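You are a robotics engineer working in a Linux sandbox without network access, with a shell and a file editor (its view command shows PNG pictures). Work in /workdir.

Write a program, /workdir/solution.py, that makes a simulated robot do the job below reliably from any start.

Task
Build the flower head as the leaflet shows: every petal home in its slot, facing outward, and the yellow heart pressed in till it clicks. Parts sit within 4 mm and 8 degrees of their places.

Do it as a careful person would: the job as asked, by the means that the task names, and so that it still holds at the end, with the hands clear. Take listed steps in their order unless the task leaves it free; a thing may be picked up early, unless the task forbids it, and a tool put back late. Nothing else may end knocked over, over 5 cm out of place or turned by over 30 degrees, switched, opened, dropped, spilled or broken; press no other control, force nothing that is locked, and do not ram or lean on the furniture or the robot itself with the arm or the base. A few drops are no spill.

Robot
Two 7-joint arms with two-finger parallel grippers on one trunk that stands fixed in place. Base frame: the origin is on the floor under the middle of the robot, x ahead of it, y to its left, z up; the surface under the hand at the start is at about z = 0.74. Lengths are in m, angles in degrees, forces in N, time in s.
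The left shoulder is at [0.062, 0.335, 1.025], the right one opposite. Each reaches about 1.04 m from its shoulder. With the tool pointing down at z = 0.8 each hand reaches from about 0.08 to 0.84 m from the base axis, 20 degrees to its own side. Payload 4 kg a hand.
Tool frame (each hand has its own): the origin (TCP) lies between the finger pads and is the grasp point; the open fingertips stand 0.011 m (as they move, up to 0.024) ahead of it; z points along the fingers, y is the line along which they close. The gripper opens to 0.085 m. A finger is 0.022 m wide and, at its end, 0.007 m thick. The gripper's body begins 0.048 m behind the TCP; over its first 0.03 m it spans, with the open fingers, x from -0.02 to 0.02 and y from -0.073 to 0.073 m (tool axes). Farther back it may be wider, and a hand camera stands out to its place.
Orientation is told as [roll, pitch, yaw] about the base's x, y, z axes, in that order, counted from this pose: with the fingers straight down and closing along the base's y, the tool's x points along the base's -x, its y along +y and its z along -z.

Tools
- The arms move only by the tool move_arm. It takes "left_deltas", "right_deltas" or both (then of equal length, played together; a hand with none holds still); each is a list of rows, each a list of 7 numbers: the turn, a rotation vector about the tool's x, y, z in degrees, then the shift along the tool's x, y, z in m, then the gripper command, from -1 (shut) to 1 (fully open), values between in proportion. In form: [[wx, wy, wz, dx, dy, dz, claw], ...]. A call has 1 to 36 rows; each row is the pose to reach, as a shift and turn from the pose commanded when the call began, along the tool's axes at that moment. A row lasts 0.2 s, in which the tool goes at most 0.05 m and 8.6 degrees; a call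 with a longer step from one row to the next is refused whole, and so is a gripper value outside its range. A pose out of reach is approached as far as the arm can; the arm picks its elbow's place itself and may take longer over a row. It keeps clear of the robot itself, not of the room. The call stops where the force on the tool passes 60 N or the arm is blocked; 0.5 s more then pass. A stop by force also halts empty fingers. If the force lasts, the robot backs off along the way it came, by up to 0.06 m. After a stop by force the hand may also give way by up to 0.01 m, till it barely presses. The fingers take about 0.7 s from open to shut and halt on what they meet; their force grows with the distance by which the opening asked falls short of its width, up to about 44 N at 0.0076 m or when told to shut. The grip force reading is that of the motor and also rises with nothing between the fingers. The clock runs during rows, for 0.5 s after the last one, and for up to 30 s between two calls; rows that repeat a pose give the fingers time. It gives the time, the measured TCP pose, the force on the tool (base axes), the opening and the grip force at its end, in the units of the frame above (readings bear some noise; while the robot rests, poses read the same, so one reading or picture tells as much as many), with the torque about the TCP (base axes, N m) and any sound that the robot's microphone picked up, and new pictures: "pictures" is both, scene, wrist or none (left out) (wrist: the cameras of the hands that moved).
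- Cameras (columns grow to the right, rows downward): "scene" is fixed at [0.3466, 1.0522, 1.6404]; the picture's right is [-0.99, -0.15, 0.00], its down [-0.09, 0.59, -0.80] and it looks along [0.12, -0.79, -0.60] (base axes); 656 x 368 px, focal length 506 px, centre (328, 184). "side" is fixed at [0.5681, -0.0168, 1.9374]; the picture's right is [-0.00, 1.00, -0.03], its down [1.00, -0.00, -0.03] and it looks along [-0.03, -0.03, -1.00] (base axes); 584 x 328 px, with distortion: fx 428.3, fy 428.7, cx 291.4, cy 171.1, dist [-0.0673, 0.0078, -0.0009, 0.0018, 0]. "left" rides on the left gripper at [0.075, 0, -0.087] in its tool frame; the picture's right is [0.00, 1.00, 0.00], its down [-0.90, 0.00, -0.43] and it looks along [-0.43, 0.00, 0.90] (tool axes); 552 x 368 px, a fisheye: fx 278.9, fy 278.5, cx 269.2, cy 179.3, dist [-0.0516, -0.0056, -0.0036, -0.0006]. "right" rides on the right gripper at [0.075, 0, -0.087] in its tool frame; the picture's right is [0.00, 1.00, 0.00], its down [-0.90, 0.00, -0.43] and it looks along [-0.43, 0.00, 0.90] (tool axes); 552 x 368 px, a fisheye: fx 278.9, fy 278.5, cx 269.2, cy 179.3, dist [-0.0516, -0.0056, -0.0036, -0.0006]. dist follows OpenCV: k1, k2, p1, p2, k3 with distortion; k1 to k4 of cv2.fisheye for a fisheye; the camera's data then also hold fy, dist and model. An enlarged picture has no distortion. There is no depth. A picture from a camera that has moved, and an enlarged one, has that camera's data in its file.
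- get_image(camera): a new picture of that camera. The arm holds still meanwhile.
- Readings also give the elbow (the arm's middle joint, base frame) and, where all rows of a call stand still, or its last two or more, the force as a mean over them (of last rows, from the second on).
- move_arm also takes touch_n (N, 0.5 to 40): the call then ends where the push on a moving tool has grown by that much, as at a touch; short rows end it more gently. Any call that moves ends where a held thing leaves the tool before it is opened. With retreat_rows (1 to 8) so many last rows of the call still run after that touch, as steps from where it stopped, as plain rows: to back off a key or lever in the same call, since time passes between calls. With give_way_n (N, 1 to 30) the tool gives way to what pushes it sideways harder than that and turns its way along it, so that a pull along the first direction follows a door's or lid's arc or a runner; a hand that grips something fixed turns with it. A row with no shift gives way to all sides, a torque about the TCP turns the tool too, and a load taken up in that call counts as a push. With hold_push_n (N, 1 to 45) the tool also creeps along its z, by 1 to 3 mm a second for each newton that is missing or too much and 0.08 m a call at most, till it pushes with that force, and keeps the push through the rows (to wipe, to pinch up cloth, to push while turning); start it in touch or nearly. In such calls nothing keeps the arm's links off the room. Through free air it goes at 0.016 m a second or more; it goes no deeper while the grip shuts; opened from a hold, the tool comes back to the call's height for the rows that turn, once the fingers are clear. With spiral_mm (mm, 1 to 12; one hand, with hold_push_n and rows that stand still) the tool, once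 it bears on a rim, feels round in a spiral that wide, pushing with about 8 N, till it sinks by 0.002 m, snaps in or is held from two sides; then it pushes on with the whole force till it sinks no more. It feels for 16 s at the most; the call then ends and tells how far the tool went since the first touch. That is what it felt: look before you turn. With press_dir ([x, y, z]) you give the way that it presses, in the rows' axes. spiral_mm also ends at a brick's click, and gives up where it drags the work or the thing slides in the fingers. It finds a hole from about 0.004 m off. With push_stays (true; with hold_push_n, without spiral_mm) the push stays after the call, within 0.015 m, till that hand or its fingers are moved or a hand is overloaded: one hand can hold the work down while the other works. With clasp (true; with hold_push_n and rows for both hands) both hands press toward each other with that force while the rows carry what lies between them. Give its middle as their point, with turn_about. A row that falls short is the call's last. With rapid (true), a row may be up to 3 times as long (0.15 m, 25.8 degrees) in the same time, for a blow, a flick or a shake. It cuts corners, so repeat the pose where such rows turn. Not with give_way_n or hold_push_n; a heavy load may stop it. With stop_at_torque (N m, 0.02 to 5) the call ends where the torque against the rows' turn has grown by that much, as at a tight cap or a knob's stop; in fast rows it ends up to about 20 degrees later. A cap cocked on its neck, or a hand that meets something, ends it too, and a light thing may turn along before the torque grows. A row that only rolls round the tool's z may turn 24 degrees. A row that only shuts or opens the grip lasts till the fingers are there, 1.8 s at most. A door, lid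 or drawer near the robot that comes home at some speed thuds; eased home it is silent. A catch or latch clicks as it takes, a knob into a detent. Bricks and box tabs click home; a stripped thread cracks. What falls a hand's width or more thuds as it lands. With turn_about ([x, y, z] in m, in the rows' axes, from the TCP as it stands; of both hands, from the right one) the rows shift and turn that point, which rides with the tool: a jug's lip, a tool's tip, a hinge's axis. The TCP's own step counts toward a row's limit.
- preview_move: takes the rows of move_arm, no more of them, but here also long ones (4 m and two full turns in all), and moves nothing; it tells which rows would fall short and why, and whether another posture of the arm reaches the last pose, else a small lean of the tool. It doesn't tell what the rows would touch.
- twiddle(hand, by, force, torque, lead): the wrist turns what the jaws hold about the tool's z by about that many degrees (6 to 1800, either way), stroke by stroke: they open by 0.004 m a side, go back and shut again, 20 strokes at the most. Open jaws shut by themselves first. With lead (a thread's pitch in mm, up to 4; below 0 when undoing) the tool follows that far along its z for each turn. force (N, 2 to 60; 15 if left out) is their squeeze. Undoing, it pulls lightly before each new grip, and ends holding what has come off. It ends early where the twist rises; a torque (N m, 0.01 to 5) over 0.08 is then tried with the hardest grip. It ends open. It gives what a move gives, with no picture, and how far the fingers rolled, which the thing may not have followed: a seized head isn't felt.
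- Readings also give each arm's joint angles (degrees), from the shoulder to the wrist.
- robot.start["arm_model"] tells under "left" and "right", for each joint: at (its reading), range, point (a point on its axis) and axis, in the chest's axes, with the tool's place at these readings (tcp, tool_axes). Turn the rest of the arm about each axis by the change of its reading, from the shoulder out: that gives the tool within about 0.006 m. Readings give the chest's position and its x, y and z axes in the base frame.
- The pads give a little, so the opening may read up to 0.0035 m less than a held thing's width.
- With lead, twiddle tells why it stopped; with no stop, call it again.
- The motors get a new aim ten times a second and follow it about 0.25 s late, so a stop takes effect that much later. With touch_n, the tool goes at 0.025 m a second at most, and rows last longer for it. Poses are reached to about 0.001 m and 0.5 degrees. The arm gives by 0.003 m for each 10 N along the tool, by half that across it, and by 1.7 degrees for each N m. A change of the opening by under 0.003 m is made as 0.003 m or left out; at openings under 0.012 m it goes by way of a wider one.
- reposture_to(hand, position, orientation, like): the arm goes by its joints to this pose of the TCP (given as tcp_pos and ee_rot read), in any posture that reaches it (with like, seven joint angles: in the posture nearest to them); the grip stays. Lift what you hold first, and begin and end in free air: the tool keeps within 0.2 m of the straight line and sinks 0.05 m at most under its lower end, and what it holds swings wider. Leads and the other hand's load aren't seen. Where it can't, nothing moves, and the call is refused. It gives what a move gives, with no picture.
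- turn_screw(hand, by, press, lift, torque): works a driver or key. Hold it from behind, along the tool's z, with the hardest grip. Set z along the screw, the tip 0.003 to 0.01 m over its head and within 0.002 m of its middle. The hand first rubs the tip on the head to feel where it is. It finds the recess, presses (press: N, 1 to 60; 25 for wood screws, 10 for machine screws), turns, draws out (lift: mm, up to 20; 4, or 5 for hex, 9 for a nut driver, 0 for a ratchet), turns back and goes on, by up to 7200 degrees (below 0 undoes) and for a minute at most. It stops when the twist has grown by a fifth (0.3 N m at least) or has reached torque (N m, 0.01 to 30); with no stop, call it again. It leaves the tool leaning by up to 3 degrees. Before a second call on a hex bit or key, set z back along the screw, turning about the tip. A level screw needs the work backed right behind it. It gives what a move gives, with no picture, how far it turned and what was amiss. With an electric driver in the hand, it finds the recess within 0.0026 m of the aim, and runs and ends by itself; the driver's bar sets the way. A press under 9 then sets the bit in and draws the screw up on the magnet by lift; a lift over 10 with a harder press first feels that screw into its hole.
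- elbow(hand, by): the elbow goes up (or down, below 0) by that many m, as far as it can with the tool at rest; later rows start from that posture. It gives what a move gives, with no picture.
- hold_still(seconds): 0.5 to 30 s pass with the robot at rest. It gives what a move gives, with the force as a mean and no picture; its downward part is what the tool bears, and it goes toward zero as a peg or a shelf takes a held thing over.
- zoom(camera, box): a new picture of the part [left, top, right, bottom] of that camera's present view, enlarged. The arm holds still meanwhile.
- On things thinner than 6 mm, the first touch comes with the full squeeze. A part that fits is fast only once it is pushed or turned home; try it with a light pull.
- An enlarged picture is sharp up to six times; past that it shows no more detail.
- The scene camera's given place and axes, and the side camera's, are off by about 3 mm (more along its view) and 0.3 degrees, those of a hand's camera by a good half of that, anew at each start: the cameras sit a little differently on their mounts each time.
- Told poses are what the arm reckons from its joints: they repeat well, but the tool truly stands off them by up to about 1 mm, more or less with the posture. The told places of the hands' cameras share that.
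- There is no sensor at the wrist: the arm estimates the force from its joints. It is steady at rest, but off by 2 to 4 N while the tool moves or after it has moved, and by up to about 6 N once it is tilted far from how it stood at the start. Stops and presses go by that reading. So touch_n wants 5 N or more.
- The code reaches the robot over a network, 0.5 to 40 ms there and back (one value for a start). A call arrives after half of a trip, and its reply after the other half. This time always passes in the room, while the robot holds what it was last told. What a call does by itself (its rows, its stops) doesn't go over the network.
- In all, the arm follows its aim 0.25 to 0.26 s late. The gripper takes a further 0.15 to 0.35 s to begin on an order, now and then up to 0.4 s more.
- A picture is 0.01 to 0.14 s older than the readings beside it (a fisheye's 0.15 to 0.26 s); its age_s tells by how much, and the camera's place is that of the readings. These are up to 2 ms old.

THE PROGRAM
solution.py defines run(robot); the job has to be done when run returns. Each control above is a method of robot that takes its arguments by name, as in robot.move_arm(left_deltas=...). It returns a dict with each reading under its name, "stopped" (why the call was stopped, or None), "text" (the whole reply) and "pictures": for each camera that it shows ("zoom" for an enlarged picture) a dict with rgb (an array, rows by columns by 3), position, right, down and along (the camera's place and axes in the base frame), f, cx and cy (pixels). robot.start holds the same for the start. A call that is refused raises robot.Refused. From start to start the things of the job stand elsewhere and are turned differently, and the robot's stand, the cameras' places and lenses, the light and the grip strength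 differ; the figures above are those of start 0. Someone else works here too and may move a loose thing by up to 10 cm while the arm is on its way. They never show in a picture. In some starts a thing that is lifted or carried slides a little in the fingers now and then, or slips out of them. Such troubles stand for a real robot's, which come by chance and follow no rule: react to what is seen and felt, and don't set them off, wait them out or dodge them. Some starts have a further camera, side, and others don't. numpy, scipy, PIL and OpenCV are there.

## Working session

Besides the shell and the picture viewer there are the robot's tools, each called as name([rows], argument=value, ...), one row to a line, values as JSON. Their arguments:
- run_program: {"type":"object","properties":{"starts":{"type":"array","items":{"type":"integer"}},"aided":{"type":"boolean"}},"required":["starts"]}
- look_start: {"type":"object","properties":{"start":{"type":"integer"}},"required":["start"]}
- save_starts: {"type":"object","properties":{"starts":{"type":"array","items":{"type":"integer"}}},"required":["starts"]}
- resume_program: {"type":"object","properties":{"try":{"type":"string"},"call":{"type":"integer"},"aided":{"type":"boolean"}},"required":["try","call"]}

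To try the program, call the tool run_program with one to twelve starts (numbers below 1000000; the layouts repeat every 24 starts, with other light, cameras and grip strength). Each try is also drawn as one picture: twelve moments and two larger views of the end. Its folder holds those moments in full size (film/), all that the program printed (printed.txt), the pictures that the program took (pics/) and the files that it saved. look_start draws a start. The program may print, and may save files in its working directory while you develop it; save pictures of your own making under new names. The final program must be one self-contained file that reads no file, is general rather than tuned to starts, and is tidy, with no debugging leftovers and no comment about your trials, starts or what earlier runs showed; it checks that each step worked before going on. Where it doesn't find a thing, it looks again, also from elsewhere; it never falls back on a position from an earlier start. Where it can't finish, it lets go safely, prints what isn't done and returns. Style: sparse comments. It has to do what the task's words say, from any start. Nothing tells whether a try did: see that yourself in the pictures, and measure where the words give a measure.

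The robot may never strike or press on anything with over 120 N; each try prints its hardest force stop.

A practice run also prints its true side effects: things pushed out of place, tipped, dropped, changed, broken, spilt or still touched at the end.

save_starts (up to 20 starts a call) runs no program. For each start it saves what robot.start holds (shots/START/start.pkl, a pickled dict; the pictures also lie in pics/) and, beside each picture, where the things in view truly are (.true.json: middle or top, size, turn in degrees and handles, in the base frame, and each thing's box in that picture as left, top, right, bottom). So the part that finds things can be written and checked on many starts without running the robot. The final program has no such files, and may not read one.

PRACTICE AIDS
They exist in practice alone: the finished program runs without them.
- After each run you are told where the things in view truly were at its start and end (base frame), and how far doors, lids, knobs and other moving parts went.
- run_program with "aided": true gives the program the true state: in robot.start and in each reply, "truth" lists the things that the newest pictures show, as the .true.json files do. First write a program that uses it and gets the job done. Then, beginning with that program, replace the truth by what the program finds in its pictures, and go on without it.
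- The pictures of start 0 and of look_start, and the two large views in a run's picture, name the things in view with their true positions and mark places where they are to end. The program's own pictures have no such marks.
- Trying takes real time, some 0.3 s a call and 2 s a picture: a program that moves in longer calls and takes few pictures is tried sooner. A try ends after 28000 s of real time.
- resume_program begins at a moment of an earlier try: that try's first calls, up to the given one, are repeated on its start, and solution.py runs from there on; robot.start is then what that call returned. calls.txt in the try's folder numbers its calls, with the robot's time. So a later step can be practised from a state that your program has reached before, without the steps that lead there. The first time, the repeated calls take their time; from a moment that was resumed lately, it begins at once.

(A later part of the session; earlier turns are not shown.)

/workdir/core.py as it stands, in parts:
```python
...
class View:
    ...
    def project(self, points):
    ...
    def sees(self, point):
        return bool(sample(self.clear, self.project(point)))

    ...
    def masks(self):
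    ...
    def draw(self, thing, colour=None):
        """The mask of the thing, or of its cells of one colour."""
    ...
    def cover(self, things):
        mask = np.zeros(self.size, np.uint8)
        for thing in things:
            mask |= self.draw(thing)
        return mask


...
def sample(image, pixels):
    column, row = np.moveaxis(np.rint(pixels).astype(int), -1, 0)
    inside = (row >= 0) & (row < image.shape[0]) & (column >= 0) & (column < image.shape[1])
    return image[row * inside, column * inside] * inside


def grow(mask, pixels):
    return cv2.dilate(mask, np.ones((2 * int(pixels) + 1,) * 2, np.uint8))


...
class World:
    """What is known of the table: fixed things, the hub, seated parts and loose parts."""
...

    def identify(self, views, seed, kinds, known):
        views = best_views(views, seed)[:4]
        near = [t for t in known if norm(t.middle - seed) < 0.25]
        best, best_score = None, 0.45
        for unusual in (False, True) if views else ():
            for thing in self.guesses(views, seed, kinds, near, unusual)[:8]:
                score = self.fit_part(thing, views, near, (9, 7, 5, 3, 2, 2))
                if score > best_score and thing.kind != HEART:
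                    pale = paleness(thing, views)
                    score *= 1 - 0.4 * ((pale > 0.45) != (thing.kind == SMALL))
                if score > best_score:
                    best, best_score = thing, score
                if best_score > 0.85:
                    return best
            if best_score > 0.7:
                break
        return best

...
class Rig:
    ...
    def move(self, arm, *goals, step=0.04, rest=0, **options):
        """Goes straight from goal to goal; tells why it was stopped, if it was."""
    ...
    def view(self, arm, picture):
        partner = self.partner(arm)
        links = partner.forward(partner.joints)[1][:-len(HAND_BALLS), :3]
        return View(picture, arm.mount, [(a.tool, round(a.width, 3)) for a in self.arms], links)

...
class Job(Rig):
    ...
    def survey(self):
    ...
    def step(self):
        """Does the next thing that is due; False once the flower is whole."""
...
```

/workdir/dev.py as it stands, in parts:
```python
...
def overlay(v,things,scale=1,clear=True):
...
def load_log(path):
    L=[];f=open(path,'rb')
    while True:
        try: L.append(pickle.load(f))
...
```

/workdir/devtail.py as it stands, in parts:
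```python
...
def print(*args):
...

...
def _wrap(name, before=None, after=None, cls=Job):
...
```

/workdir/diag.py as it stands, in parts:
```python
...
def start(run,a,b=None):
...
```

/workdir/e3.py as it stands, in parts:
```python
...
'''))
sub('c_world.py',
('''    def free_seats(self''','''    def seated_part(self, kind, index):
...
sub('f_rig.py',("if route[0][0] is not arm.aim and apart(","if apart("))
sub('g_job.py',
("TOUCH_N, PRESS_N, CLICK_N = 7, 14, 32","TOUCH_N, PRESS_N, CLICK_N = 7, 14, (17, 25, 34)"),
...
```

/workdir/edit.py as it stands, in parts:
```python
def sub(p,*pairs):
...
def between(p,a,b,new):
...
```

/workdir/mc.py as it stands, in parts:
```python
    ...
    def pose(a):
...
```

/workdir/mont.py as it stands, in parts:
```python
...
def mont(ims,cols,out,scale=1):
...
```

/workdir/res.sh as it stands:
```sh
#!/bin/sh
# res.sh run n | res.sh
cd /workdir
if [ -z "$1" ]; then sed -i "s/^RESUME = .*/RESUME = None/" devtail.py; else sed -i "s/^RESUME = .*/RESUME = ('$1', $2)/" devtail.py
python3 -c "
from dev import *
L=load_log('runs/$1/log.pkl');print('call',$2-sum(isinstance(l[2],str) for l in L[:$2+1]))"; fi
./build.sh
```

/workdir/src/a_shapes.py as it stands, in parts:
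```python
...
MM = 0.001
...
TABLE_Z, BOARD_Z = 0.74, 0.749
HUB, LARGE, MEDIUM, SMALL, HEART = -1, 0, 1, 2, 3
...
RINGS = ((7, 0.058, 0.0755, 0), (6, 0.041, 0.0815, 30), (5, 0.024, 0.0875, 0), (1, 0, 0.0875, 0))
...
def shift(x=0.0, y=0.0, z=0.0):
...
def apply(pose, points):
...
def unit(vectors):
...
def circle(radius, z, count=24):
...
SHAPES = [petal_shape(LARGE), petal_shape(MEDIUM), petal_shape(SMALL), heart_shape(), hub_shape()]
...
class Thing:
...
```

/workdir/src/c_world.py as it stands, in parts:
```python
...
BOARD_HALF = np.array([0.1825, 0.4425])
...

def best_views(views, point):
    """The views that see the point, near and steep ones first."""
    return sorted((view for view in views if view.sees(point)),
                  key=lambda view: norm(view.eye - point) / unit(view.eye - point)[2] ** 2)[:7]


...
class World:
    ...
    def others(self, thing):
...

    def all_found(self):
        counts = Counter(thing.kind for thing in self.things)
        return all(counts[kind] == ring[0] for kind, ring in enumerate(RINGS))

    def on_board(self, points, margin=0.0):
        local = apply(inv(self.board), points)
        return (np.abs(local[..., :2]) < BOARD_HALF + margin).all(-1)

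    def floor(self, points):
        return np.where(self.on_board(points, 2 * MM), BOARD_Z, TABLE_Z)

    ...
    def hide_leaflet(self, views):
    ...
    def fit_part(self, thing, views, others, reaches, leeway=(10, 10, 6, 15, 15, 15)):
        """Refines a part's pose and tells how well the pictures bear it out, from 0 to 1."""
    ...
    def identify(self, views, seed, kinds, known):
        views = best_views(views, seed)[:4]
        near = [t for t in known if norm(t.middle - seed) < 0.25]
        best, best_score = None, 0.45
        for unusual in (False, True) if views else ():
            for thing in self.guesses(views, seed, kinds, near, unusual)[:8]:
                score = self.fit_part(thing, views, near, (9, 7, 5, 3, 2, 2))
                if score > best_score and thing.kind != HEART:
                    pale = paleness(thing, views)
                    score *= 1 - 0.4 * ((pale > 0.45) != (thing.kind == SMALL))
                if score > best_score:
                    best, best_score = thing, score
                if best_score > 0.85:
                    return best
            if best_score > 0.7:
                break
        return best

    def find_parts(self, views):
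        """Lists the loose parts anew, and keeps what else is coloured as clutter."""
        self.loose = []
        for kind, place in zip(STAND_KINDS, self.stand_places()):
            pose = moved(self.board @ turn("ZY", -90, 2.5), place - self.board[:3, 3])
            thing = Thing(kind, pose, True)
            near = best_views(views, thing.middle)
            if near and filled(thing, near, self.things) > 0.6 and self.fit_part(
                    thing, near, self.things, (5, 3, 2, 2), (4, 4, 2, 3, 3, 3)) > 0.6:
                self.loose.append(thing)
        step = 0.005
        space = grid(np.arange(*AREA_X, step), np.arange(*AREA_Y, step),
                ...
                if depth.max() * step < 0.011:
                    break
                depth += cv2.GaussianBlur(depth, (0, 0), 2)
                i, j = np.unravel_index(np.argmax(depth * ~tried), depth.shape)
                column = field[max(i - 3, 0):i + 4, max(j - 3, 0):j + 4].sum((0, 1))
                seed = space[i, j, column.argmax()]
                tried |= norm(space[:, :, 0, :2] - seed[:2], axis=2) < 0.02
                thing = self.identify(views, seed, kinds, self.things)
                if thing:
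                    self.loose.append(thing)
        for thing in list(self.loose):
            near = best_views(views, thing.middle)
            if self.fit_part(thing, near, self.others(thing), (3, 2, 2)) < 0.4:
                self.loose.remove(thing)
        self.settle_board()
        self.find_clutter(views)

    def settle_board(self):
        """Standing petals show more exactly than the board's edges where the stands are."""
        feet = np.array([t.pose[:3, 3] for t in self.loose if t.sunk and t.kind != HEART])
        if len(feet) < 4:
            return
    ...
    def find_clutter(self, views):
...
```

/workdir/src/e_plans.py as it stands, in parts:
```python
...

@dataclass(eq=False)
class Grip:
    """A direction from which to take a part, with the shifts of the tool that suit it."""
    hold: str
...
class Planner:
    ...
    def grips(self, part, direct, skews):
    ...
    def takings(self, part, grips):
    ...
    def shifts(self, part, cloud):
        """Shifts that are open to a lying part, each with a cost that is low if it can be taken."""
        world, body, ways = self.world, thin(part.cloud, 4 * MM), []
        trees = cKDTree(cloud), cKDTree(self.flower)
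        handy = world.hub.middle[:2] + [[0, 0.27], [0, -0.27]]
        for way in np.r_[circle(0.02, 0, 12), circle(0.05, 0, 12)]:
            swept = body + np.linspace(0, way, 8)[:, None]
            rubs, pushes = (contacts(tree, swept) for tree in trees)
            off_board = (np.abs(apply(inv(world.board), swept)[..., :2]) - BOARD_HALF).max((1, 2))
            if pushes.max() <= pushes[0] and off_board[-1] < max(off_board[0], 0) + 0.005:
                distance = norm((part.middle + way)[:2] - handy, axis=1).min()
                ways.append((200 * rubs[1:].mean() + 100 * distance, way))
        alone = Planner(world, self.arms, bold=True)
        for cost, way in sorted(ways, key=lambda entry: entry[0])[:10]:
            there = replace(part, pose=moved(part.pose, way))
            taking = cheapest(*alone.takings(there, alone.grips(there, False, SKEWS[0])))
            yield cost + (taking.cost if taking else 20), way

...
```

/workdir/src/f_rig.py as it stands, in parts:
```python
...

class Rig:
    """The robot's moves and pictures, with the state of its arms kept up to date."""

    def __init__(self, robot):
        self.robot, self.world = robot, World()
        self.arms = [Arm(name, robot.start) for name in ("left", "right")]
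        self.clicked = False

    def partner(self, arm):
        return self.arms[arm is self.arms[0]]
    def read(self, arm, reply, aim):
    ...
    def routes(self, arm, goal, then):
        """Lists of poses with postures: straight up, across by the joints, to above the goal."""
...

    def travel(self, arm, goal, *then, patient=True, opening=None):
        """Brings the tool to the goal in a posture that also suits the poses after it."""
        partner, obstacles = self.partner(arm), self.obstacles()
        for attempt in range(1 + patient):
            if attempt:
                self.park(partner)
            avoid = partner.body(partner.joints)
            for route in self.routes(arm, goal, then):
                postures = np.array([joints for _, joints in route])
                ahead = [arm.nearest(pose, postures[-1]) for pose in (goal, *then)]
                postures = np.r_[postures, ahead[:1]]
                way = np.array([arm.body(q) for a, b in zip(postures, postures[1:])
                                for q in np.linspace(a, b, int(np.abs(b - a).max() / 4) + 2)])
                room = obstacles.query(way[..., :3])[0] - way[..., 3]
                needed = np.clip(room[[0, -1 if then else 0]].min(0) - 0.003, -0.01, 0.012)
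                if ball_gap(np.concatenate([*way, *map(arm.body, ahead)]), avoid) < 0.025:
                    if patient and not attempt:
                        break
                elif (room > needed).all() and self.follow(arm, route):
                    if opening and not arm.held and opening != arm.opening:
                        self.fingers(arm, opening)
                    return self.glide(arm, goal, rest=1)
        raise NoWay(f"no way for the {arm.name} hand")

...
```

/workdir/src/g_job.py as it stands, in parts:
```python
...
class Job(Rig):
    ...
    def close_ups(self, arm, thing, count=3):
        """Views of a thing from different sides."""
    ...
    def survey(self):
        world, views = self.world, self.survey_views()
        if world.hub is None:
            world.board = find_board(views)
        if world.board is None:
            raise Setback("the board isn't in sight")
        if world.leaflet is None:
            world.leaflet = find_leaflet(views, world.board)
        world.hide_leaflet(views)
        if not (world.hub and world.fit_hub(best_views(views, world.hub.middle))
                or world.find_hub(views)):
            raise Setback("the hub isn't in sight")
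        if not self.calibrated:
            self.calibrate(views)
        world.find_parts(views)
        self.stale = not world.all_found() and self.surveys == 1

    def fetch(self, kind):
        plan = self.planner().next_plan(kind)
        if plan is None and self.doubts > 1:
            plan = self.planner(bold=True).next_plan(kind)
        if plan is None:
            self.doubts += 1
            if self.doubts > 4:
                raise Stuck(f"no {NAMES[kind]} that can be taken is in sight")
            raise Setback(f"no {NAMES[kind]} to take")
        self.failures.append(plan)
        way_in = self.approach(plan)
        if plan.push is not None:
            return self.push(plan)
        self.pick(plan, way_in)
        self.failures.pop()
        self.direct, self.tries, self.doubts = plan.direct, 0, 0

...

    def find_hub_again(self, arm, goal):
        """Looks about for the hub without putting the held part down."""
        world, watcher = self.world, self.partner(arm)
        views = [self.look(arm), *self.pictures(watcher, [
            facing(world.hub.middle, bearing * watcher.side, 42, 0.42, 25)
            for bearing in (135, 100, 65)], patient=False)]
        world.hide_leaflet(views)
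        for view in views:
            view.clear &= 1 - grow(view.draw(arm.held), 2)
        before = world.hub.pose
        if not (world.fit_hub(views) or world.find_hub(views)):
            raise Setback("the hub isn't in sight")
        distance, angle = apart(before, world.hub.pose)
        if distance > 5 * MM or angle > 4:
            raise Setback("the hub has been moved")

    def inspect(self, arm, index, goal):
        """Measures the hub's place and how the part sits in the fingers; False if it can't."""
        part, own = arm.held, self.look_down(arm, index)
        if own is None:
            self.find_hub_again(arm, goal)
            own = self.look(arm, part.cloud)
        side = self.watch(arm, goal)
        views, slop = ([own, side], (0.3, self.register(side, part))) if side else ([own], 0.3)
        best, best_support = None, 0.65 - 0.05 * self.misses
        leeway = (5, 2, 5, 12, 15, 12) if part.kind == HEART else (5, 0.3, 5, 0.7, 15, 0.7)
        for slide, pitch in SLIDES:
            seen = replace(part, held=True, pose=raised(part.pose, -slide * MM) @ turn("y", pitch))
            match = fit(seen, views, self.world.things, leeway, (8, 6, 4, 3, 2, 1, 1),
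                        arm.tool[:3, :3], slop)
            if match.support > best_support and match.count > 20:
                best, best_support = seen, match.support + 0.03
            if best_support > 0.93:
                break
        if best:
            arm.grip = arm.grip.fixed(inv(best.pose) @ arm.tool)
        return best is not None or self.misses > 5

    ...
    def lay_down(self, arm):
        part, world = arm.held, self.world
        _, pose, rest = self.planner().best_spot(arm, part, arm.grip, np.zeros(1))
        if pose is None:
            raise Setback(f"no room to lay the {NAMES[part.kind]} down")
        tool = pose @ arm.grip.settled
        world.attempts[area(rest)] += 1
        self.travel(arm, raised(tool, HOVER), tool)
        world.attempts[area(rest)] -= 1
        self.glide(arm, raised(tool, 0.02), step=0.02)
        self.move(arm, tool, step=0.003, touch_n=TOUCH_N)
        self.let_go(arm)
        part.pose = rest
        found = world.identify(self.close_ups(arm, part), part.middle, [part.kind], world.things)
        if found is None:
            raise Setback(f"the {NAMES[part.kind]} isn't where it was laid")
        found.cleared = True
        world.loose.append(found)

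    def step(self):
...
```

```bash
cd /workdir; grep -n "grips\b\|routes" src/*.py devtail.py mc.py t5.py t17.py t24.py | cut -c1-160; cat diag.py; cat dev.py
```

```text
src/e_plans.py:138:    def grips(self, part, direct, skews):
src/e_plans.py:152:    def takings(self, part, grips):
src/e_plans.py:159:        for grip in grips:
src/e_plans.py:242:            for taking in sorted(self.takings(part, self.grips(part, True, skews)), key=bound):
src/e_plans.py:306:            takings = sorted(self.takings(part, self.grips(part, False, skews)),
src/e_plans.py:333:            taking = cheapest(*alone.takings(there, alone.grips(there, False, SKEWS[0])))
src/e_plans.py:337:        """Places for the shut fingertips behind the part, as grips."""
src/f_rig.py:105:    def routes(self, arm, goal, then):
src/f_rig.py:129:            for route in self.routes(arm, goal, then):
t17.py:5:    for route in J.routes(arm,goal,then):
"""diag.py run a-b,c-d [cols] : replays, prints every fit between these calls and draws them"""
from dev import *
def restore(J,R,run,a):
    S=[s for s in load_log(f'runs/{run}/states.pkl') if s[0]<=a]
    n,d=S[-1];d=pickle.loads(d);J.__dict__.update(d);R.n=n
    for arm in J.arms: arm.lens={**arm.lens,'rgb':np.zeros((368,552,3),np.uint8)}
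def start(run,a,b=None):
    R=Replay(run,stop=b);J=Job(R);restore(J,R,run,a);return R,J
if __name__=='__main__':
    run=sys.argv[1];cols=int(sys.argv[3]) if len(sys.argv)>3 else 3
    ims=[];fit0=core.fit;view0=Rig.view
    def view(self,arm,pic):
        v=view0(self,arm,pic);v.n=R.n;return v
    Rig.view=view
    def fit1(thing,views,others,*args,**kw):
        before=thing.pose.copy();m=fit0(thing,views,others,*args,**kw)
        if R.n>=a and len(views)<=int(os.environ.get('MAXV',3)) and all(getattr(v,'n',0)>=a for v in views):
            print(R.n,'kind',thing.kind,'views',[v.n for v in views],'sup %.2f n %d'%(m.support,m.count),'delta',(difference(np.eye(4),inv(before)@thing.pose)*np.repeat([1000,57.3],3)).round(1))
            for v in views:
                im=overlay(v,[thing]) if not os.environ.get('RAW') else overlay(v,[]);S=Sight(v,thing,others);p,g,o=S.edges(thing,0.001)
                for u,e in zip(v.project(p),o): cv2.circle(im,tuple(map(int,u)),1,(0,255,0) if abs(e)<1.3*(.45+.25e-3*S.scale) else (0,255,255),-1)
                cv2.putText(im,str(v.n),(4,20),0,.7,(255,255,255),2)
                if thing.kind!=HUB or os.environ.get('HUB'): ims.append(im)
        return m
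    core.fit=fit1
    for span in sys.argv[2].split(','):
        a,b=map(int,span.split('-'));R,J=start(run,a,b+1)
        try: J.work()
        except (Diverged,Exception) as e: print('end',e)
    if ims: mont(ims[:int(os.environ.get('N',9))],cols,'v/a.png',float(os.environ.get('SC',1)))
import os
os.environ['OMP_NUM_THREADS']=os.environ['OPENBLAS_NUM_THREADS']='1'
import glob,pickle,time,sys,types
import numpy as np,cv2
from mont import mont
np.set_printoptions(precision=3,suppress=True,linewidth=170)
src=''.join(open(f).read() for f in sorted(glob.glob('/workdir/src/*.py')))
if open('/workdir/core.py').read()!=src:
    open(f'/workdir/core{os.getpid()}.tmp','w').write(src);os.replace(f'/workdir/core{os.getpid()}.tmp','/workdir/core.py')
from core import *
import core
DOWNP=turn('y',180)
def toolpose(r,h): return shift(*r[h+'_tcp_pos'])@turn('xyz',*r[h+'_ee_rot'])@DOWNP
CAM=shift(0.075,0,-0.087);CAM[:3,:3]=np.array([[0,1,0],[-0.9032,0,-0.4293],[-0.4293,0,0.9032]]).T
def load_survey(path):
    S=pickle.load(open(path,'rb'));mounts={'left':np.eye(4),'right':np.eye(4)};V={}
    for n,r in S[1:]:
        h=n.split('_')[1];v=View(list(r['pictures'].values())[0],mounts[h]);v.grippers=[(v.told@inv(CAM),0.085)];V[n]=v
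    return S[0][1],V,mounts
def overlay(v,things,scale=1,clear=True):
    im=cv2.resize(v.picture['rgb'][...,::-1],None,fx=scale,fy=scale,interpolation=cv2.INTER_CUBIC)
    for t in things:
        for e in t.shape.edges:
            u=(v.project(apply(t.pose,e[:2]))+.5)*scale-.5
            if np.abs(u).max()<3000: cv2.line(im,tuple(map(int,u[0]*16)),tuple(map(int,u[1]*16)),[(255,255,0),(255,0,0),(0,0,0),(255,0,255),(0,255,255),(0,255,255)][t.kind],1,cv2.LINE_AA,4)
    if clear:
        c,_=cv2.findContours(cv2.resize(v.clear,None,fx=scale,fy=scale),cv2.RETR_LIST,cv2.CHAIN_APPROX_NONE);cv2.drawContours(im,c,-1,(0,160,255),1)
    return im
def load_log(path):
    L=[];f=open(path,'rb')
    while True:
        try: L.append(pickle.load(f))
        except Exception: break
    return L
def unpack(r):
    if not isinstance(r,dict) or not r.get('pictures'): return r
    r=dict(r);r['pictures']={k:{**p,'rgb':cv2.imdecode(p['rgb'],1)} for k,p in r['pictures'].items()};return r
class Diverged(BaseException): pass
class Replay:
    class Refused(Exception): pass
    def __init__(s,run,strict=True,stop=None):
        s.log=load_log(f'/workdir/runs/{run}/log.pkl');s.start=unpack(s.log[0][2]);s.n=0;s.last=s.start;s.stop=stop;s.strict=strict
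    def __getattr__(s,name):
        def call(**kw):
            s.n+=1
            if s.n>=len(s.log) or s.n==s.stop: raise Diverged('end')
            n,k,r=s.log[s.n]
            if n!=name: raise Diverged(f'{s.n}: {name} instead of {n}')
            if isinstance(r,str): raise s.Refused(r)
            s.last=unpack(r);return s.last
        return call
class Fake:
    """kinematic stand-in without pictures"""
    class Refused(Exception): pass
    def __init__(s,start):
        s.start=start;s.state=dict(start);s.arms={h:Arm(h,start) for h in('left','right')};s.t=0;s.trace=[]
    def put(s,h,T,q):
        s.state=dict(s.state);s.state[h+'_tcp_pos']=T[:3,3].tolist();s.state[h+'_ee_rot']=Rotation.from_matrix((T@DOWN)[:3,:3]).as_euler('xyz',degrees=True).tolist();s.state[h+'_joint angles']=list(q);s.arms[h].read(s.state);return s.state
    def move_arm(s,**kw):
        h='left' if 'left_deltas' in kw else 'right';r=np.array(kw[h+'_deltas'][-1]);a=s.arms[h]
        T=a.tool@moved(np.eye(4),r[3:6],np.radians(r[:3]));s.t+=0.5+0.2*len(kw[h+'_deltas']);s.trace.append(('move',h,T[:3,3]));return s.put(h,T,a.nearest(T,a.joints))
    def reposture_to(s,hand,position,orientation,like):
        d=np.abs(np.array(like)-s.arms[hand].joints).max();s.t+=1+d/40;s.trace.append(('repo',hand,np.array(position),np.round(like),round(d)));return s.put(hand,shift(*position)@turn('xyz',*orientation)@DOWN,like)
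    def get_image(s,camera): return {'pictures':{camera:s.start['pictures'][camera]}}
    def zoom(s,camera,box): return {'pictures':{'zoom':s.start['pictures'][camera]}}
```

```bash
cd /workdir; cat > t26.py <<'E'
from diag import *
run,a=sys.argv[1],int(sys.argv[2])
R,J=start(run,a)
J.fingers=lambda arm,o:(setattr(arm,'opening',float(o)),J.move(arm,arm.aim))
V=[]
idf=World.identify
def identify(s,views,seed,kinds,known):
    r=idf(s,views,seed,kinds,known);print('identify',seed,kinds,r and (r.kind,r.middle));return r
World.identify=identify
fp=World.find_parts
def find_parts(s,views):
    V[:]=views;fp(s,views)
World.find_parts=find_parts
J.step()
print([(t.kind,t.middle) for t in J.world.loose])
p=np.array(eval(sys.argv[3]))
ims=[]
for n,v in enumerate(V):
    im=overlay(v,[]);u=v.project(p);cv2.circle(im,tuple(map(int,u)),14,(255,0,0),1)
    hid=sample(grow(v.cover([t for t in J.world.things if t.kind!=HUB]),1),u)
    cv2.putText(im,f"{n} sees{int(v.sees(p))} y{sample(v.masks['yellow'],u)} hid{hid} hub{sample(v.draw(J.world.hub),u)}",(4,20),0,.7,(255,255,255),2);ims.append(im)
mont(ims,4,'v/a.png',0.85)
E
python3 t26.py 023_start31 608 "[0.458,0.043,0.768]"
```

```text
identify [0.435 0.07  0.771] [3] None
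identify [ 0.855 -0.51   0.771] [0, 1, 2] None
identify [ 0.86  -0.6    0.771] [0, 1, 2] None
identify [ 0.835 -0.515  0.813] [0, 1, 2] None
identify [ 0.87  -0.63   0.757] [0, 1, 2] None
identify [ 0.87  -0.495  0.757] [0, 1, 2] None
identify [ 0.845 -0.585  0.799] [0, 1, 2] None
identify [ 0.865 -0.53   0.757] [0, 1, 2] None
identify [ 0.44  -0.275  0.757] [0, 1, 2] (2, array([ 0.442, -0.277,  0.759]))
identify [ 0.84  -0.49   0.799] [0, 1, 2] None
identify [ 0.88  -0.595  0.757] [0, 1, 2] None
identify [ 0.89  -0.49   0.757] [0, 1, 2] None
identify [ 0.88  -0.515  0.757] [0, 1, 2] None
identify [ 0.83  -0.565  0.813] [0, 1, 2] None
identify [ 0.85  -0.62   0.785] [0, 1, 2] None
identify [ 0.835 -0.535  0.813] [0, 1, 2] None
identify [ 0.865 -0.58   0.771] [0, 1, 2] None
identify [ 0.82  -0.5    0.827] [0, 1, 2] None
identify [ 0.875 -0.55   0.757] [0, 1, 2] None
identify [ 0.875 -0.65   0.757] [0, 1, 2] None
identify [ 0.865 -0.475  0.799] [0, 1, 2] None
identify [ 0.825 -0.475  0.813] [0, 1, 2] None
identify [ 0.775 -0.575  0.757] [0, 1, 2] None
identify [ 0.775 -0.505  0.757] [0, 1, 2] None
identify [ 0.835 -0.605  0.799] [0, 1, 2] None
[(2, array([ 0.442, -0.277,  0.758]))]
```

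View /workdir/v/a.png

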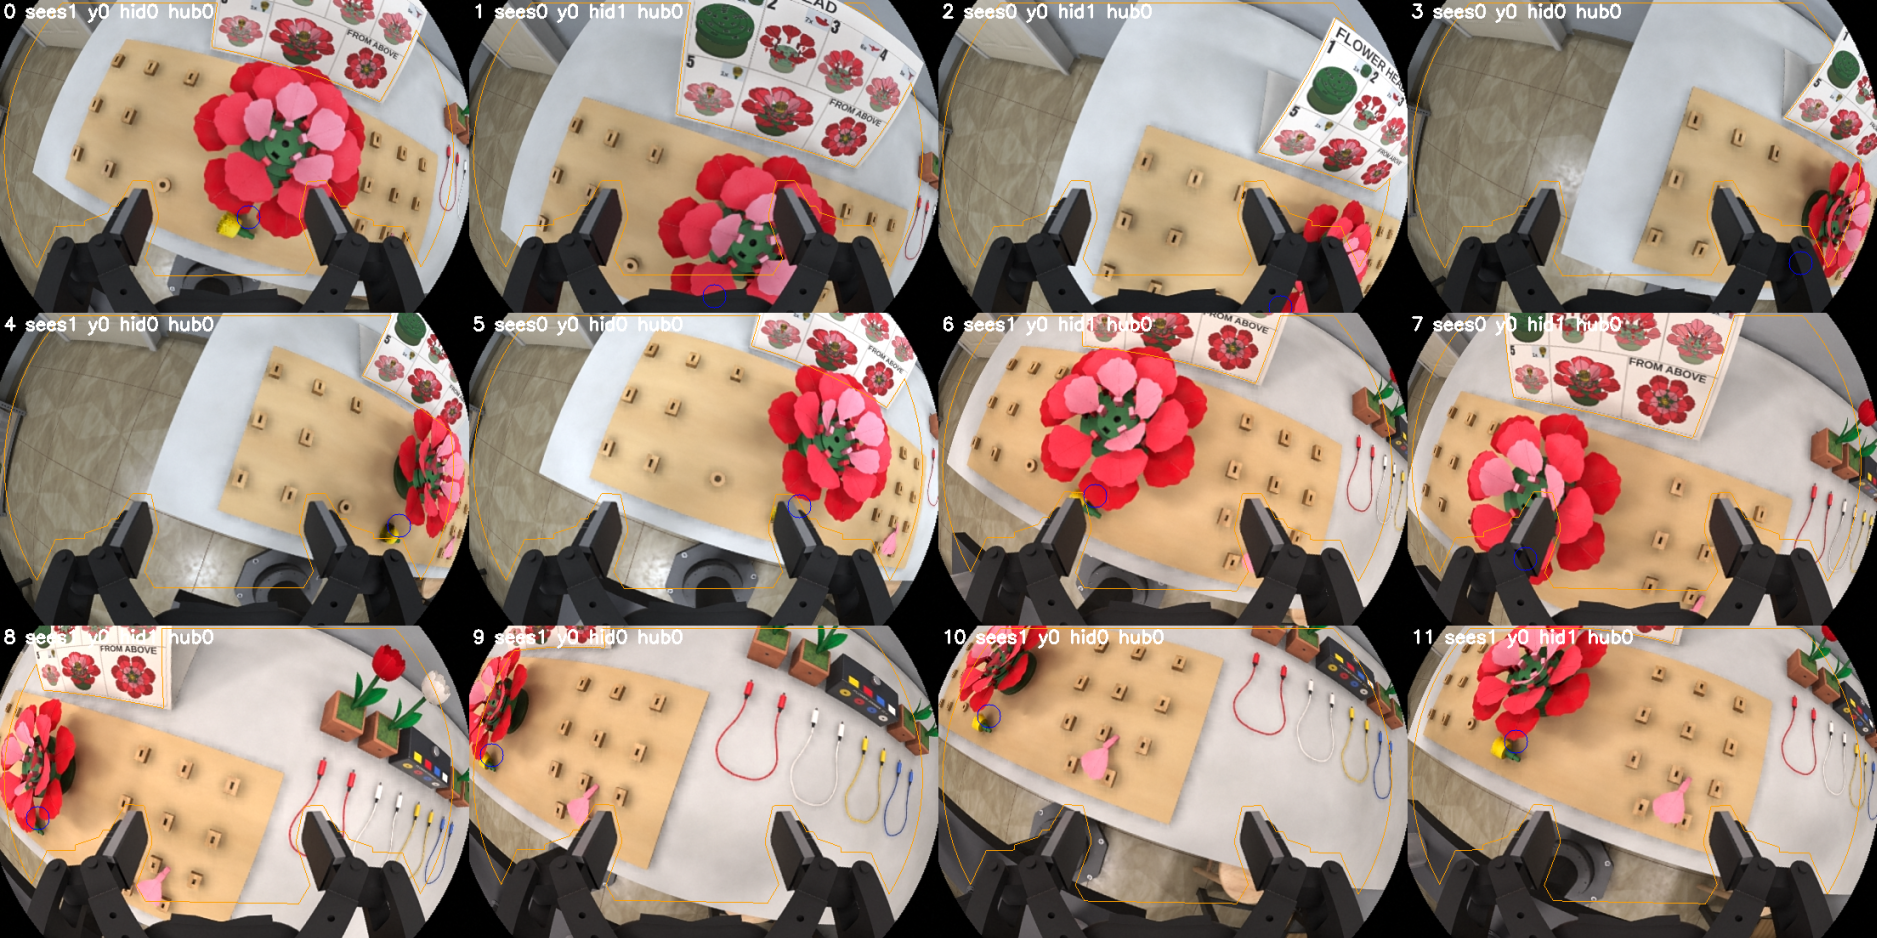

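```bash
cd /workdir; python3 - <<'E'
from edit import *
sub('g_job.py',
 ("def find_hub_again(self, arm, goal):","def find_hub_again(self, arm):"),
 ("self.find_hub_again(arm, goal)","self.find_hub_again(arm)"),
 ("""        world.find_parts(views)
        self.stale = not world.all_found() and self.surveys == 1
""","""        for seed, kinds in world.find_parts(views)[:3]:
            kinds = [kind for kind in kinds if kind in world.missing()]
            if kinds and not any(norm(t.middle - seed) < 0.025 for t in world.loose):
                self.look_for(kinds, seed)
        world.find_clutter(views)
        self.stale = bool(world.missing()) and self.surveys == 1

    def look_for(self, kinds, place):
        \"\"\"Identifies and lists a loose part from close-ups of that place; None if there is none.\"\"\"
        world, arm = self.world, self.arms[place[1] < 0]
        guess = Thing(kinds[0], shift(*place - SHAPES[kinds[0]].middle))
        views = self.close_ups(arm, guess)
        world.hide_leaflet(views)
        found = world.identify(views, place, kinds, world.things)
        if found:
            world.loose.append(found)
        return found
"""))
sub('c_world.py',
 ("""def best_views(views, point):
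    \"\"\"The views that see the point, near and steep ones first.\"\"\"
    return sorted((view for view in views if view.sees(point)),
                  key=lambda view: norm(view.eye - point) / unit(view.eye - point)[2] ** 2)[:7]
""","""def best_views(views, point, things=()):
    \"\"\"The views that see the point: first near and steep ones, with no thing in the way.\"\"\"
    def rank(view):
        covered = sample(view.cover(things), view.project(point))
        return norm(view.eye - point) / unit(view.eye - point)[2] ** 2 * (1 + 3 * covered)

    return sorted((view for view in views if view.sees(point)), key=rank)[:7]
"""),
 ("""    def all_found(self):
        counts = Counter(thing.kind for thing in self.things)
        return all(counts[kind] == ring[0] for kind, ring in enumerate(RINGS))
""","""    def missing(self):
        counts = Counter(thing.kind for thing in self.things)
        return [kind for kind, ring in enumerate(RINGS) if counts[kind] < ring[0]]
"""),
 ("""        views = best_views(views, seed)[:4]
        near = [t for t in known if norm(t.middle - seed) < 0.25]
""","""        near = [t for t in known if norm(t.middle - seed) < 0.25]
        views = best_views(views, seed, near)[:4]
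"""),
 ("""        \"\"\"Lists the loose parts anew, and keeps what else is coloured as clutter.\"\"\"
        self.loose = []
""","""        \"\"\"Lists the loose parts anew; returns the places of unexplained colour near the board.\"\"\"
        self.loose, unexplained = [], []
"""),
 ("""                if thing:
                    self.loose.append(thing)
        for thing in list(self.loose):
            near = best_views(views, thing.middle)
            if self.fit_part(thing, near, self.others(thing), (3, 2, 2)) < 0.4:
                self.loose.remove(thing)
        self.settle_board()
        self.find_clutter(views)
""","""                if thing:
                    self.loose.append(thing)
                else:
                    unexplained.append((seed, kinds))
        for thing in list(self.loose):
            near = best_views(views, thing.middle)
            if self.fit_part(thing, near, self.others(thing), (3, 2, 2)) < 0.4:
                self.loose.remove(thing)
                unexplained.append((thing.middle, [thing.kind]))
        self.settle_board()
        return [entry for margin in (0, 0.1) for entry in unexplained
                if self.on_board(entry[0], margin)]
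"""))
E
grep -n "all_found\|find_parts\|find_clutter" src/*.py devtail.py t*.py mc.py | cut -c1-170
```

```text
src/c_world.py:336:    def find_parts(self, views):
src/c_world.py:398:    def find_clutter(self, views):
src/g_job.py:89:        for seed, kinds in world.find_parts(views)[:3]:
src/g_job.py:93:        world.find_clutter(views)
t26.py:10:fp=World.find_parts
t26.py:11:def find_parts(s,views):
t26.py:13:World.find_parts=find_parts
t3.py:18:    w.find_parts(vs);report(w,st['truth'],vs)
```

```bash
cd /workdir; python3 - <<'E'
from edit import *
between('g_job.py',"        for seed, kinds in world.find_parts(views)[:3]:","    def fetch(self, kind):",'''        self.follow_up(world.find_parts(views))
        world.find_clutter(views)
        self.stale = bool(world.missing()) and self.surveys == 1

    def follow_up(self, unexplained):
        """Takes a closer look at a few places where a missing part may lie."""
        visited = []
        for place, kinds in unexplained:
            kinds = [kind for kind in kinds if kind in self.world.missing()]
            known = [*visited, *(part.middle for part in self.world.loose)]
            if kinds and len(visited) < 3 and all(norm(place - other) > 0.03 for other in known):
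                visited.append(place)
                arm = min(self.arms, key=lambda each: norm(each.shoulder - place))
                self.look_for(arm, Thing(kinds[0], shift(*place - SHAPES[kinds[0]].middle)), kinds)

    def look_for(self, arm, guess, kinds):
        """Lists the loose part that close-ups show about there; None if they show none."""
        world, views = self.world, self.close_ups(arm, guess)
        world.hide_leaflet(views)
        found = world.identify(views, guess.middle, kinds, world.things)
        if found:
            world.loose.append(found)
        return found

''')
sub('g_job.py',
 ("""        found = world.identify(self.close_ups(arm, part), part.middle, [part.kind], world.things)
""","""        found = self.look_for(arm, part, [part.kind])
"""),
 ("""        found.cleared = True
        world.loose.append(found)
""","""        found.cleared = True
"""))
sub('c_world.py',
 ("""        return [entry for margin in (0, 0.1) for entry in unexplained
                if self.on_board(entry[0], margin)]
""","""        return sorted((entry for entry in unexplained if self.off_board(entry[0]) < 0.1),
                      key=lambda entry: max(0, self.off_board(entry[0])))
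"""),
 ("""    def on_board(self, points, margin=0.0):
        local = apply(inv(self.board), points)
        return (np.abs(local[..., :2]) < BOARD_HALF + margin).all(-1)
""","""    def off_board(self, points):
        \"\"\"How far the points lie beyond the board's edge; negative on the board.\"\"\"
        return (np.abs(apply(inv(self.board), points)[..., :2]) - BOARD_HALF).max(-1)
"""),
 ("self.on_board(points, 2 * MM)","self.off_board(points) < 2 * MM"))
sub('e_plans.py',
 ("(np.abs(apply(inv(world.board), swept)[..., :2]) - BOARD_HALF).max((1, 2))","world.off_board(swept).max(1)"),
 ("self.grips(part, True, skews)","grips_for(part, True, skews)"),
 ("self.grips(part, False, skews)","grips_for(part, False, skews)"),
 ("alone.grips(there, False","grips_for(there, False"))
s=open('src/e_plans.py').read()
i=s.index("    def grips(self, part, direct, skews):");j=s.index("    def takings(self")
body=s[i:j];s=s[:i]+s[j:]
body=''.join(l[4:] if l.strip() else l for l in body.splitlines(True)).replace("def grips(self, part, direct, skews):",'def grips_for(part, direct, skews):\n    """The grips open to a part as it lies; direct ones also let it be seated at once."""')
s=s.replace("@dataclass\nclass Taking:",body+"\n@dataclass\nclass Taking:");open('src/e_plans.py','w').write(s)
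s=open('src/f_rig.py').read()
i=s.index("    def routes(self, arm, goal, then):");j=s.index("    def travel(self")
body=s[i:j];s=s[:i]+s[j:]
body=''.join(l[4:] if l.strip() else l for l in body.splitlines(True)).replace("def routes(self, arm","def routes(arm")
s=s.replace("class Rig:",body+"\nclass Rig:").replace("self.routes(","routes(");open('src/f_rig.py','w').write(s)
E
grep -n "on_board" src/*.py *.py | grep -v "^core\|^solution" | cut -c1-120; sed -i 's/J\.routes(/routes(/' t17.py; ./res.sh;  awk 'length>100 {print FILENAME":"FNR": "$0}' src/*.py; sed -n 72,100p src/e_plans.py; sed -n 18,45p src/f_rig.py
sed -i 's/V\[:\]=views;fp(s,views)/V[:]=views;r=fp(s,views);print("unexplained",r);return r/' t26.py;  python3 t26.py 023_start31 608 "[0.458,0.043,0.768]" | cut -c1-300
```

```text
e2.py:5:('''    def on_board(self''','''    def all_found(self):
e2.py:9:    def on_board(self'''),
mc.py:4:    h=np.where(w.on_board(p),BOARD_Z,TABLE_Z)
    costs = (cost + skew / 6 + 0.5 * tightness(room, 0) + 6 * np.maximum(0, 0.62 - cover)
             + np.abs(offsets[:, 0]) * 20 * (1 + 5 * (hold in ("head", "blade"))))
    good = np.isfinite(costs) & (cover > (0.9 if hold == "blade" else 0.28))
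    return Grip(hold, lean, skew, taken, settled, offsets[good], costs[good])


def grips_for(part, direct, skews):
    """The grips open to a part as it lies; direct ones also let it be seated at once."""
    erect = part.kind == HEART and abs(part.pose[2, 2]) > 0.9
    holds = ["head" if part.kind == HEART else "block"]
    if not (direct or part.sunk or part.kind == HEART):
        holds += ["tang"] + ["blade"] * (skews is SKEWS[0])
    leans = range(-10, 51, 10) if direct else range(-180, 180, 15)
    spins = range(0, 360, 30) if erect else [0]
    flips = [0] if direct or erect else [0, 180]
    for *key, skew in product(holds, leans, spins, flips, skews):
        if tilt(part.pose @ grip_frame(part.kind, *key, *skew)) < 66:
            grip = make_grip(part.kind, *key, *skew)
            if len(grip.offsets):
                yield grip


@dataclass
class Taking:
    arm: Arm
    part: Thing
    grip: Grip
    opening: float
    costs: np.ndarray  # for each of the grip's offsets

def at_least(tool, level):
    return raised(tool, max(0, level - tool[2, 3]))


def routes(arm, goal, then):
    """Lists of poses with postures: straight up, across by the joints, to above the goal."""
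    home = np.array([0.4, 0.27 * arm.side, 0])
    for pull, level in product((0, 0.3, 1), TRAVEL_LEVELS):
        heights = (*np.arange(level, 0.88, -0.02), 0)
        ups = ((pose := at_least(arm.aim, z), arm.nearest(pose, arm.joints)) for z in heights)
        overs = ((pose := at_least(goal, z), arm.reach(pose, goal, *then)[1]) for z in heights)
        route = [next((stop for stop in stops if stop[1] is not None), None)
                 for stops in (ups, overs)]
        route[0] = route[0] or (arm.aim, arm.joints)
        if route[1] is None:
            return
        for n, (pose, joints) in enumerate(route[:] if pull else (), 1):
            via = at_least(moved(pose, (home - pose[:3, 3]) * [pull, pull, 0]), level + 0.03)
            route.insert(n, (via, arm.nearest(via, joints)))
        yield [stop for stop in route if stop[1] is not None]


class Rig:
    """The robot's moves and pictures, with the state of its arms kept up to date."""

    def __init__(self, robot):
        self.robot, self.world = robot, World()
identify [0.435 0.07  0.771] [3] (3, array([0.435, 0.072, 0.77 ]))
identify [ 0.855 -0.51   0.771] [0, 1, 2] None
identify [ 0.86  -0.6    0.771] [0, 1, 2] None
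identify [ 0.835 -0.515  0.813] [0, 1, 2] None
identify [ 0.87  -0.63   0.757] [0, 1, 2] None
identify [ 0.87  -0.495  0.757] [0, 1, 2] None
identify [ 0.845 -0.585  0.799] [0, 1, 2] None
identify [ 0.865 -0.53   0.757] [0, 1, 2] None
identify [ 0.44  -0.275  0.757] [0, 1, 2] (2, array([ 0.442, -0.277,  0.759]))
identify [ 0.84  -0.49   0.799] [0, 1, 2] None
identify [ 0.88  -0.595  0.757] [0, 1, 2] None
identify [ 0.89  -0.49   0.757] [0, 1, 2] None
identify [ 0.88  -0.515  0.757] [0, 1, 2] None
identify [ 0.83  -0.565  0.813] [0, 1, 2] None
identify [ 0.85  -0.62   0.785] [0, 1, 2] None
identify [ 0.835 -0.535  0.813] [0, 1, 2] None
identify [ 0.865 -0.58   0.771] [0, 1, 2] None
identify [ 0.82  -0.5    0.827] [0, 1, 2] None
identify [ 0.875 -0.55   0.757] [0, 1, 2] None
identify [ 0.875 -0.65   0.757] [0, 1, 2] None
identify [ 0.865 -0.475  0.799] [0, 1, 2] None
identify [ 0.825 -0.475  0.813] [0, 1, 2] None
identify [ 0.775 -0.575  0.757] [0, 1, 2] None
identify [ 0.775 -0.505  0.757] [0, 1, 2] None
identify [ 0.835 -0.605  0.799] [0, 1, 2] None
unexplained [(array([ 0.775, -0.505,  0.757]), [0, 1, 2]), (array([ 0.82 , -0.5  ,  0.827]), [0, 1, 2]), (array([ 0.825, -0.475,  0.813]), [0, 1, 2]), (array([ 0.835, -0.515,  0.813]), [0, 1, 2]), (array([ 0.84 , -0.49 ,  0.799]), [0, 1, 2]), (array([ 0.835, -0.535,  0.813]), [0, 1, 2])]
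[(3, array([0.435, 0.072, 0.769])), (2, array([ 0.442, -0.277,  0.758]))]
```

```bash
cd /workdir; sed -i 's/w.on_board(p)/(w.off_board(p)<0)/' mc.py; cat > t27.py <<'E'
from diag import *
for run in sys.argv[1:]:
    S=load_log(f'runs/{run}/states.pkl')
    for n,d in S:
        d=pickle.loads(d)
        if not d['stale'] or any(a.held for a in d['arms']): continue
        R,J=start(run,n)
        J.fingers=lambda arm,o:(setattr(arm,'opening',float(o)),J.move(arm,arm.aim))
        U=[]
        J.follow_up=lambda u:U.extend(u)
        try: J.survey()
        except BaseException as e: print(run,n,'ERR',repr(e));continue
        c=Counter(t.kind for t in J.world.things)
        print(run,n,[c[k] for k in range(4)],'missing',J.world.missing(),'unexpl',[(tuple(int(x*1000) for x in p),k) for p,k in U][:4],flush=True)
E
(timeout 570 python3 t27.py $(ls runs | grep -E '^021_') > v/t27a.txt 2>&1 &) ; timeout 570 python3 t27.py $(ls runs | grep -E '^023_') > v/t27b.txt 2>&1; sleep 20; cat v/t27a.txt v/t27b.txt
```

```text
021_start0 0 ERR Diverged('5: reposture_to instead of get_image')
021_start0 419 [7, 6, 5, 1] missing [] unexpl [((825, -559, 813), [0, 1, 2]), ((835, -584, 799), [0, 1, 2]), ((835, -539, 799), [0, 1, 2])]
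021_start11 0 ERR Diverged('5: reposture_to instead of get_image')
021_start32 0 ERR Diverged('5: reposture_to instead of get_image')
021_start32 492 [7, 6, 4, 1] missing [2] unexpl []
021_start32 683 [7, 6, 5, 1] missing [] unexpl []
021_start34 0 ERR Diverged('5: reposture_to instead of get_image')
021_start6 0 ERR Diverged('5: reposture_to instead of get_image')
023_start25 0 ERR Diverged('5: reposture_to instead of get_image')
023_start26 0 ERR Diverged('5: reposture_to instead of get_image')
023_start26 65 [7, 6, 5, 1] missing [] unexpl []
023_start27 0 ERR Diverged('5: reposture_to instead of get_image')
023_start28 0 ERR Diverged('5: reposture_to instead of get_image')
023_start29 0 ERR Diverged('5: reposture_to instead of get_image')
023_start31 0 ERR Diverged('5: reposture_to instead of get_image')
023_start31 608 [7, 6, 5, 1] missing [] unexpl [((775, -504, 757), [0, 1, 2]), ((820, -499, 827), [0, 1, 2]), ((825, -474, 813), [0, 1, 2]), ((835, -514, 813), [0, 1, 2])]
023_start31 717 [7, 6, 5, 1] missing [] unexpl [((825, -499, 813), [0, 1, 2]), ((825, -469, 813), [0, 1, 2]), ((835, -519, 799), [0, 1, 2]), ((820, -534, 827), [0, 1, 2])]
```

```bash
cd /workdir; sed -i 's/        R,J=start(run,n)/        R,J=start(run,n) if n else (R:=Replay(run),Job(R))\n        if os.environ.get("FIRST") and n: continue/' t27.py
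(FIRST=1 timeout 570 python3 t27.py $(ls runs | grep -E '^021_') > v/t27a.txt 2>&1 &) ; FIRST=1 timeout 570 python3 t27.py $(ls runs | grep -E '^023_') > v/t27b.txt 2>&1; sleep 5; cat v/t27a.txt v/t27b.txt; grep -E "found|Setback" runs/021_start32/printed.txt | cut -c1-400
```

```text
021_start0 0 [7, 6, 5, 1] missing [] unexpl [((815, -554, 813), [0, 1, 2]), ((825, -579, 813), [0, 1, 2]), ((825, -529, 813), [0, 1, 2]), ((835, -549, 799), [0, 1, 2])]
021_start11 0 [7, 6, 5, 1] missing [] unexpl [((765, -504, 827), [0, 1, 2]), ((775, -479, 813), [0, 1, 2]), ((770, -529, 827), [0, 1, 2]), ((785, -514, 799), [0, 1, 2])]
021_start32 0 [7, 6, 5, 1] missing [] unexpl []
021_start34 0 [7, 6, 5, 1] missing [] unexpl [((885, -449, 813), [0, 1, 2])]
021_start6 0 [7, 6, 5, 1] missing [] unexpl []
023_start25 0 [7, 6, 5, 1] missing [] unexpl [((715, -454, 827), [0, 1, 2]), ((725, -429, 813), [0, 1, 2]), ((730, -469, 813), [0, 1, 2]), ((740, -444, 799), [0, 1, 2])]
023_start26 0 [7, 6, 5, 1] missing [] unexpl [((730, -494, 799), [0, 1, 2])]
023_start27 0 [7, 6, 5, 1] missing [] unexpl [((920, -559, 813), [0, 1, 2]), ((915, -579, 827), [0, 1, 2]), ((935, -574, 799), [0, 1, 2]), ((935, -539, 799), [0, 1, 2])]
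023_start28 0 [7, 6, 5, 1] missing [] unexpl [((440, -309, 757), [0, 1, 2]), ((885, -564, 799), [0, 1, 2]), ((885, -544, 799), [0, 1, 2])]
023_start29 0 [7, 6, 5, 1] missing [] unexpl [((765, -504, 813), [0, 1, 2])]
023_start31 0 [7, 6, 5, 1] missing [] unexpl [((820, -499, 813), [0, 1, 2]), ((835, -479, 799), [0, 1, 2]), ((840, -529, 799), [0, 1, 2]), ((840, -499, 799), [0, 1, 2])]
[60] found Counter({0: 7, 1: 6, 2: 5, 3: 1}) [(3, [514.0, 214.0, 770.0]), (1, [790.0, -346.0, 753.0]), (2, [468.0, -363.0, 756.0]), (2, [469.0, -322.0, 776.0])]
[492] Setback: a part slipped out of the fingers.
[533] found Counter({2: 4, 3: 1, 1: 1}) [(3, [514.0, 214.0, 770.0]), (1, [630.0, 197.0, 763.0]), (2, [468.0, -363.0, 757.0]), (2, [709.0, 33.0, 758.0])]
[683] Setback: no small petal to take.
[723] found Counter({3: 1, 2: 1}) [(3, [514.0, 214.0, 770.0]), (2, [456.0, -321.0, 776.0])]
```

```bash
cd /workdir; python3 - <<'E'
from edit import *
sub('c_world.py',
 ("""        return sorted((entry for entry in unexplained if self.off_board(entry[0]) < 0.1),
                      key=lambda entry: max(0, self.off_board(entry[0])))
""","""        return sorted(((place, kinds) for place, kinds in unexplained
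                       if self.off_board(place) < (0.1 if place[2] < BOARD_Z + 0.04 else 0)),
                      key=lambda entry: max(0, self.off_board(entry[0])))
"""))
E
cat >> devtail.py <<'E'
_wrap("follow_up", lambda s, u: print("unexplained", [(p * 1000).round() for p, k in u][:5], "missing", s.world.missing()))
_wrap("look_for", None, lambda s, r, n, arm, guess, kinds: r is None or len(kinds) > 1 or guess.pose[2, 2] == 1 and print("look_for", guess.middle * 1000, r and (r.kind, r.middle * 1000)))
E
sed -i 's/lambda s, r, n, arm, guess, kinds: r is None or len(kinds) > 1 or guess.pose\[2, 2\] == 1 and print/lambda s, r, n, arm, guess, kinds: guess.pose[2, 2] == 1 and print/' devtail.py
cp devtail.py v/devtail_plain.py
cat >> devtail.py <<'E'
_idf = World.identify
World.identify = lambda s, views, *a: None if len(views) > 5 else _idf(s, views, *a)
E
./res.sh 023_start31 608
```

```text
call 607
```

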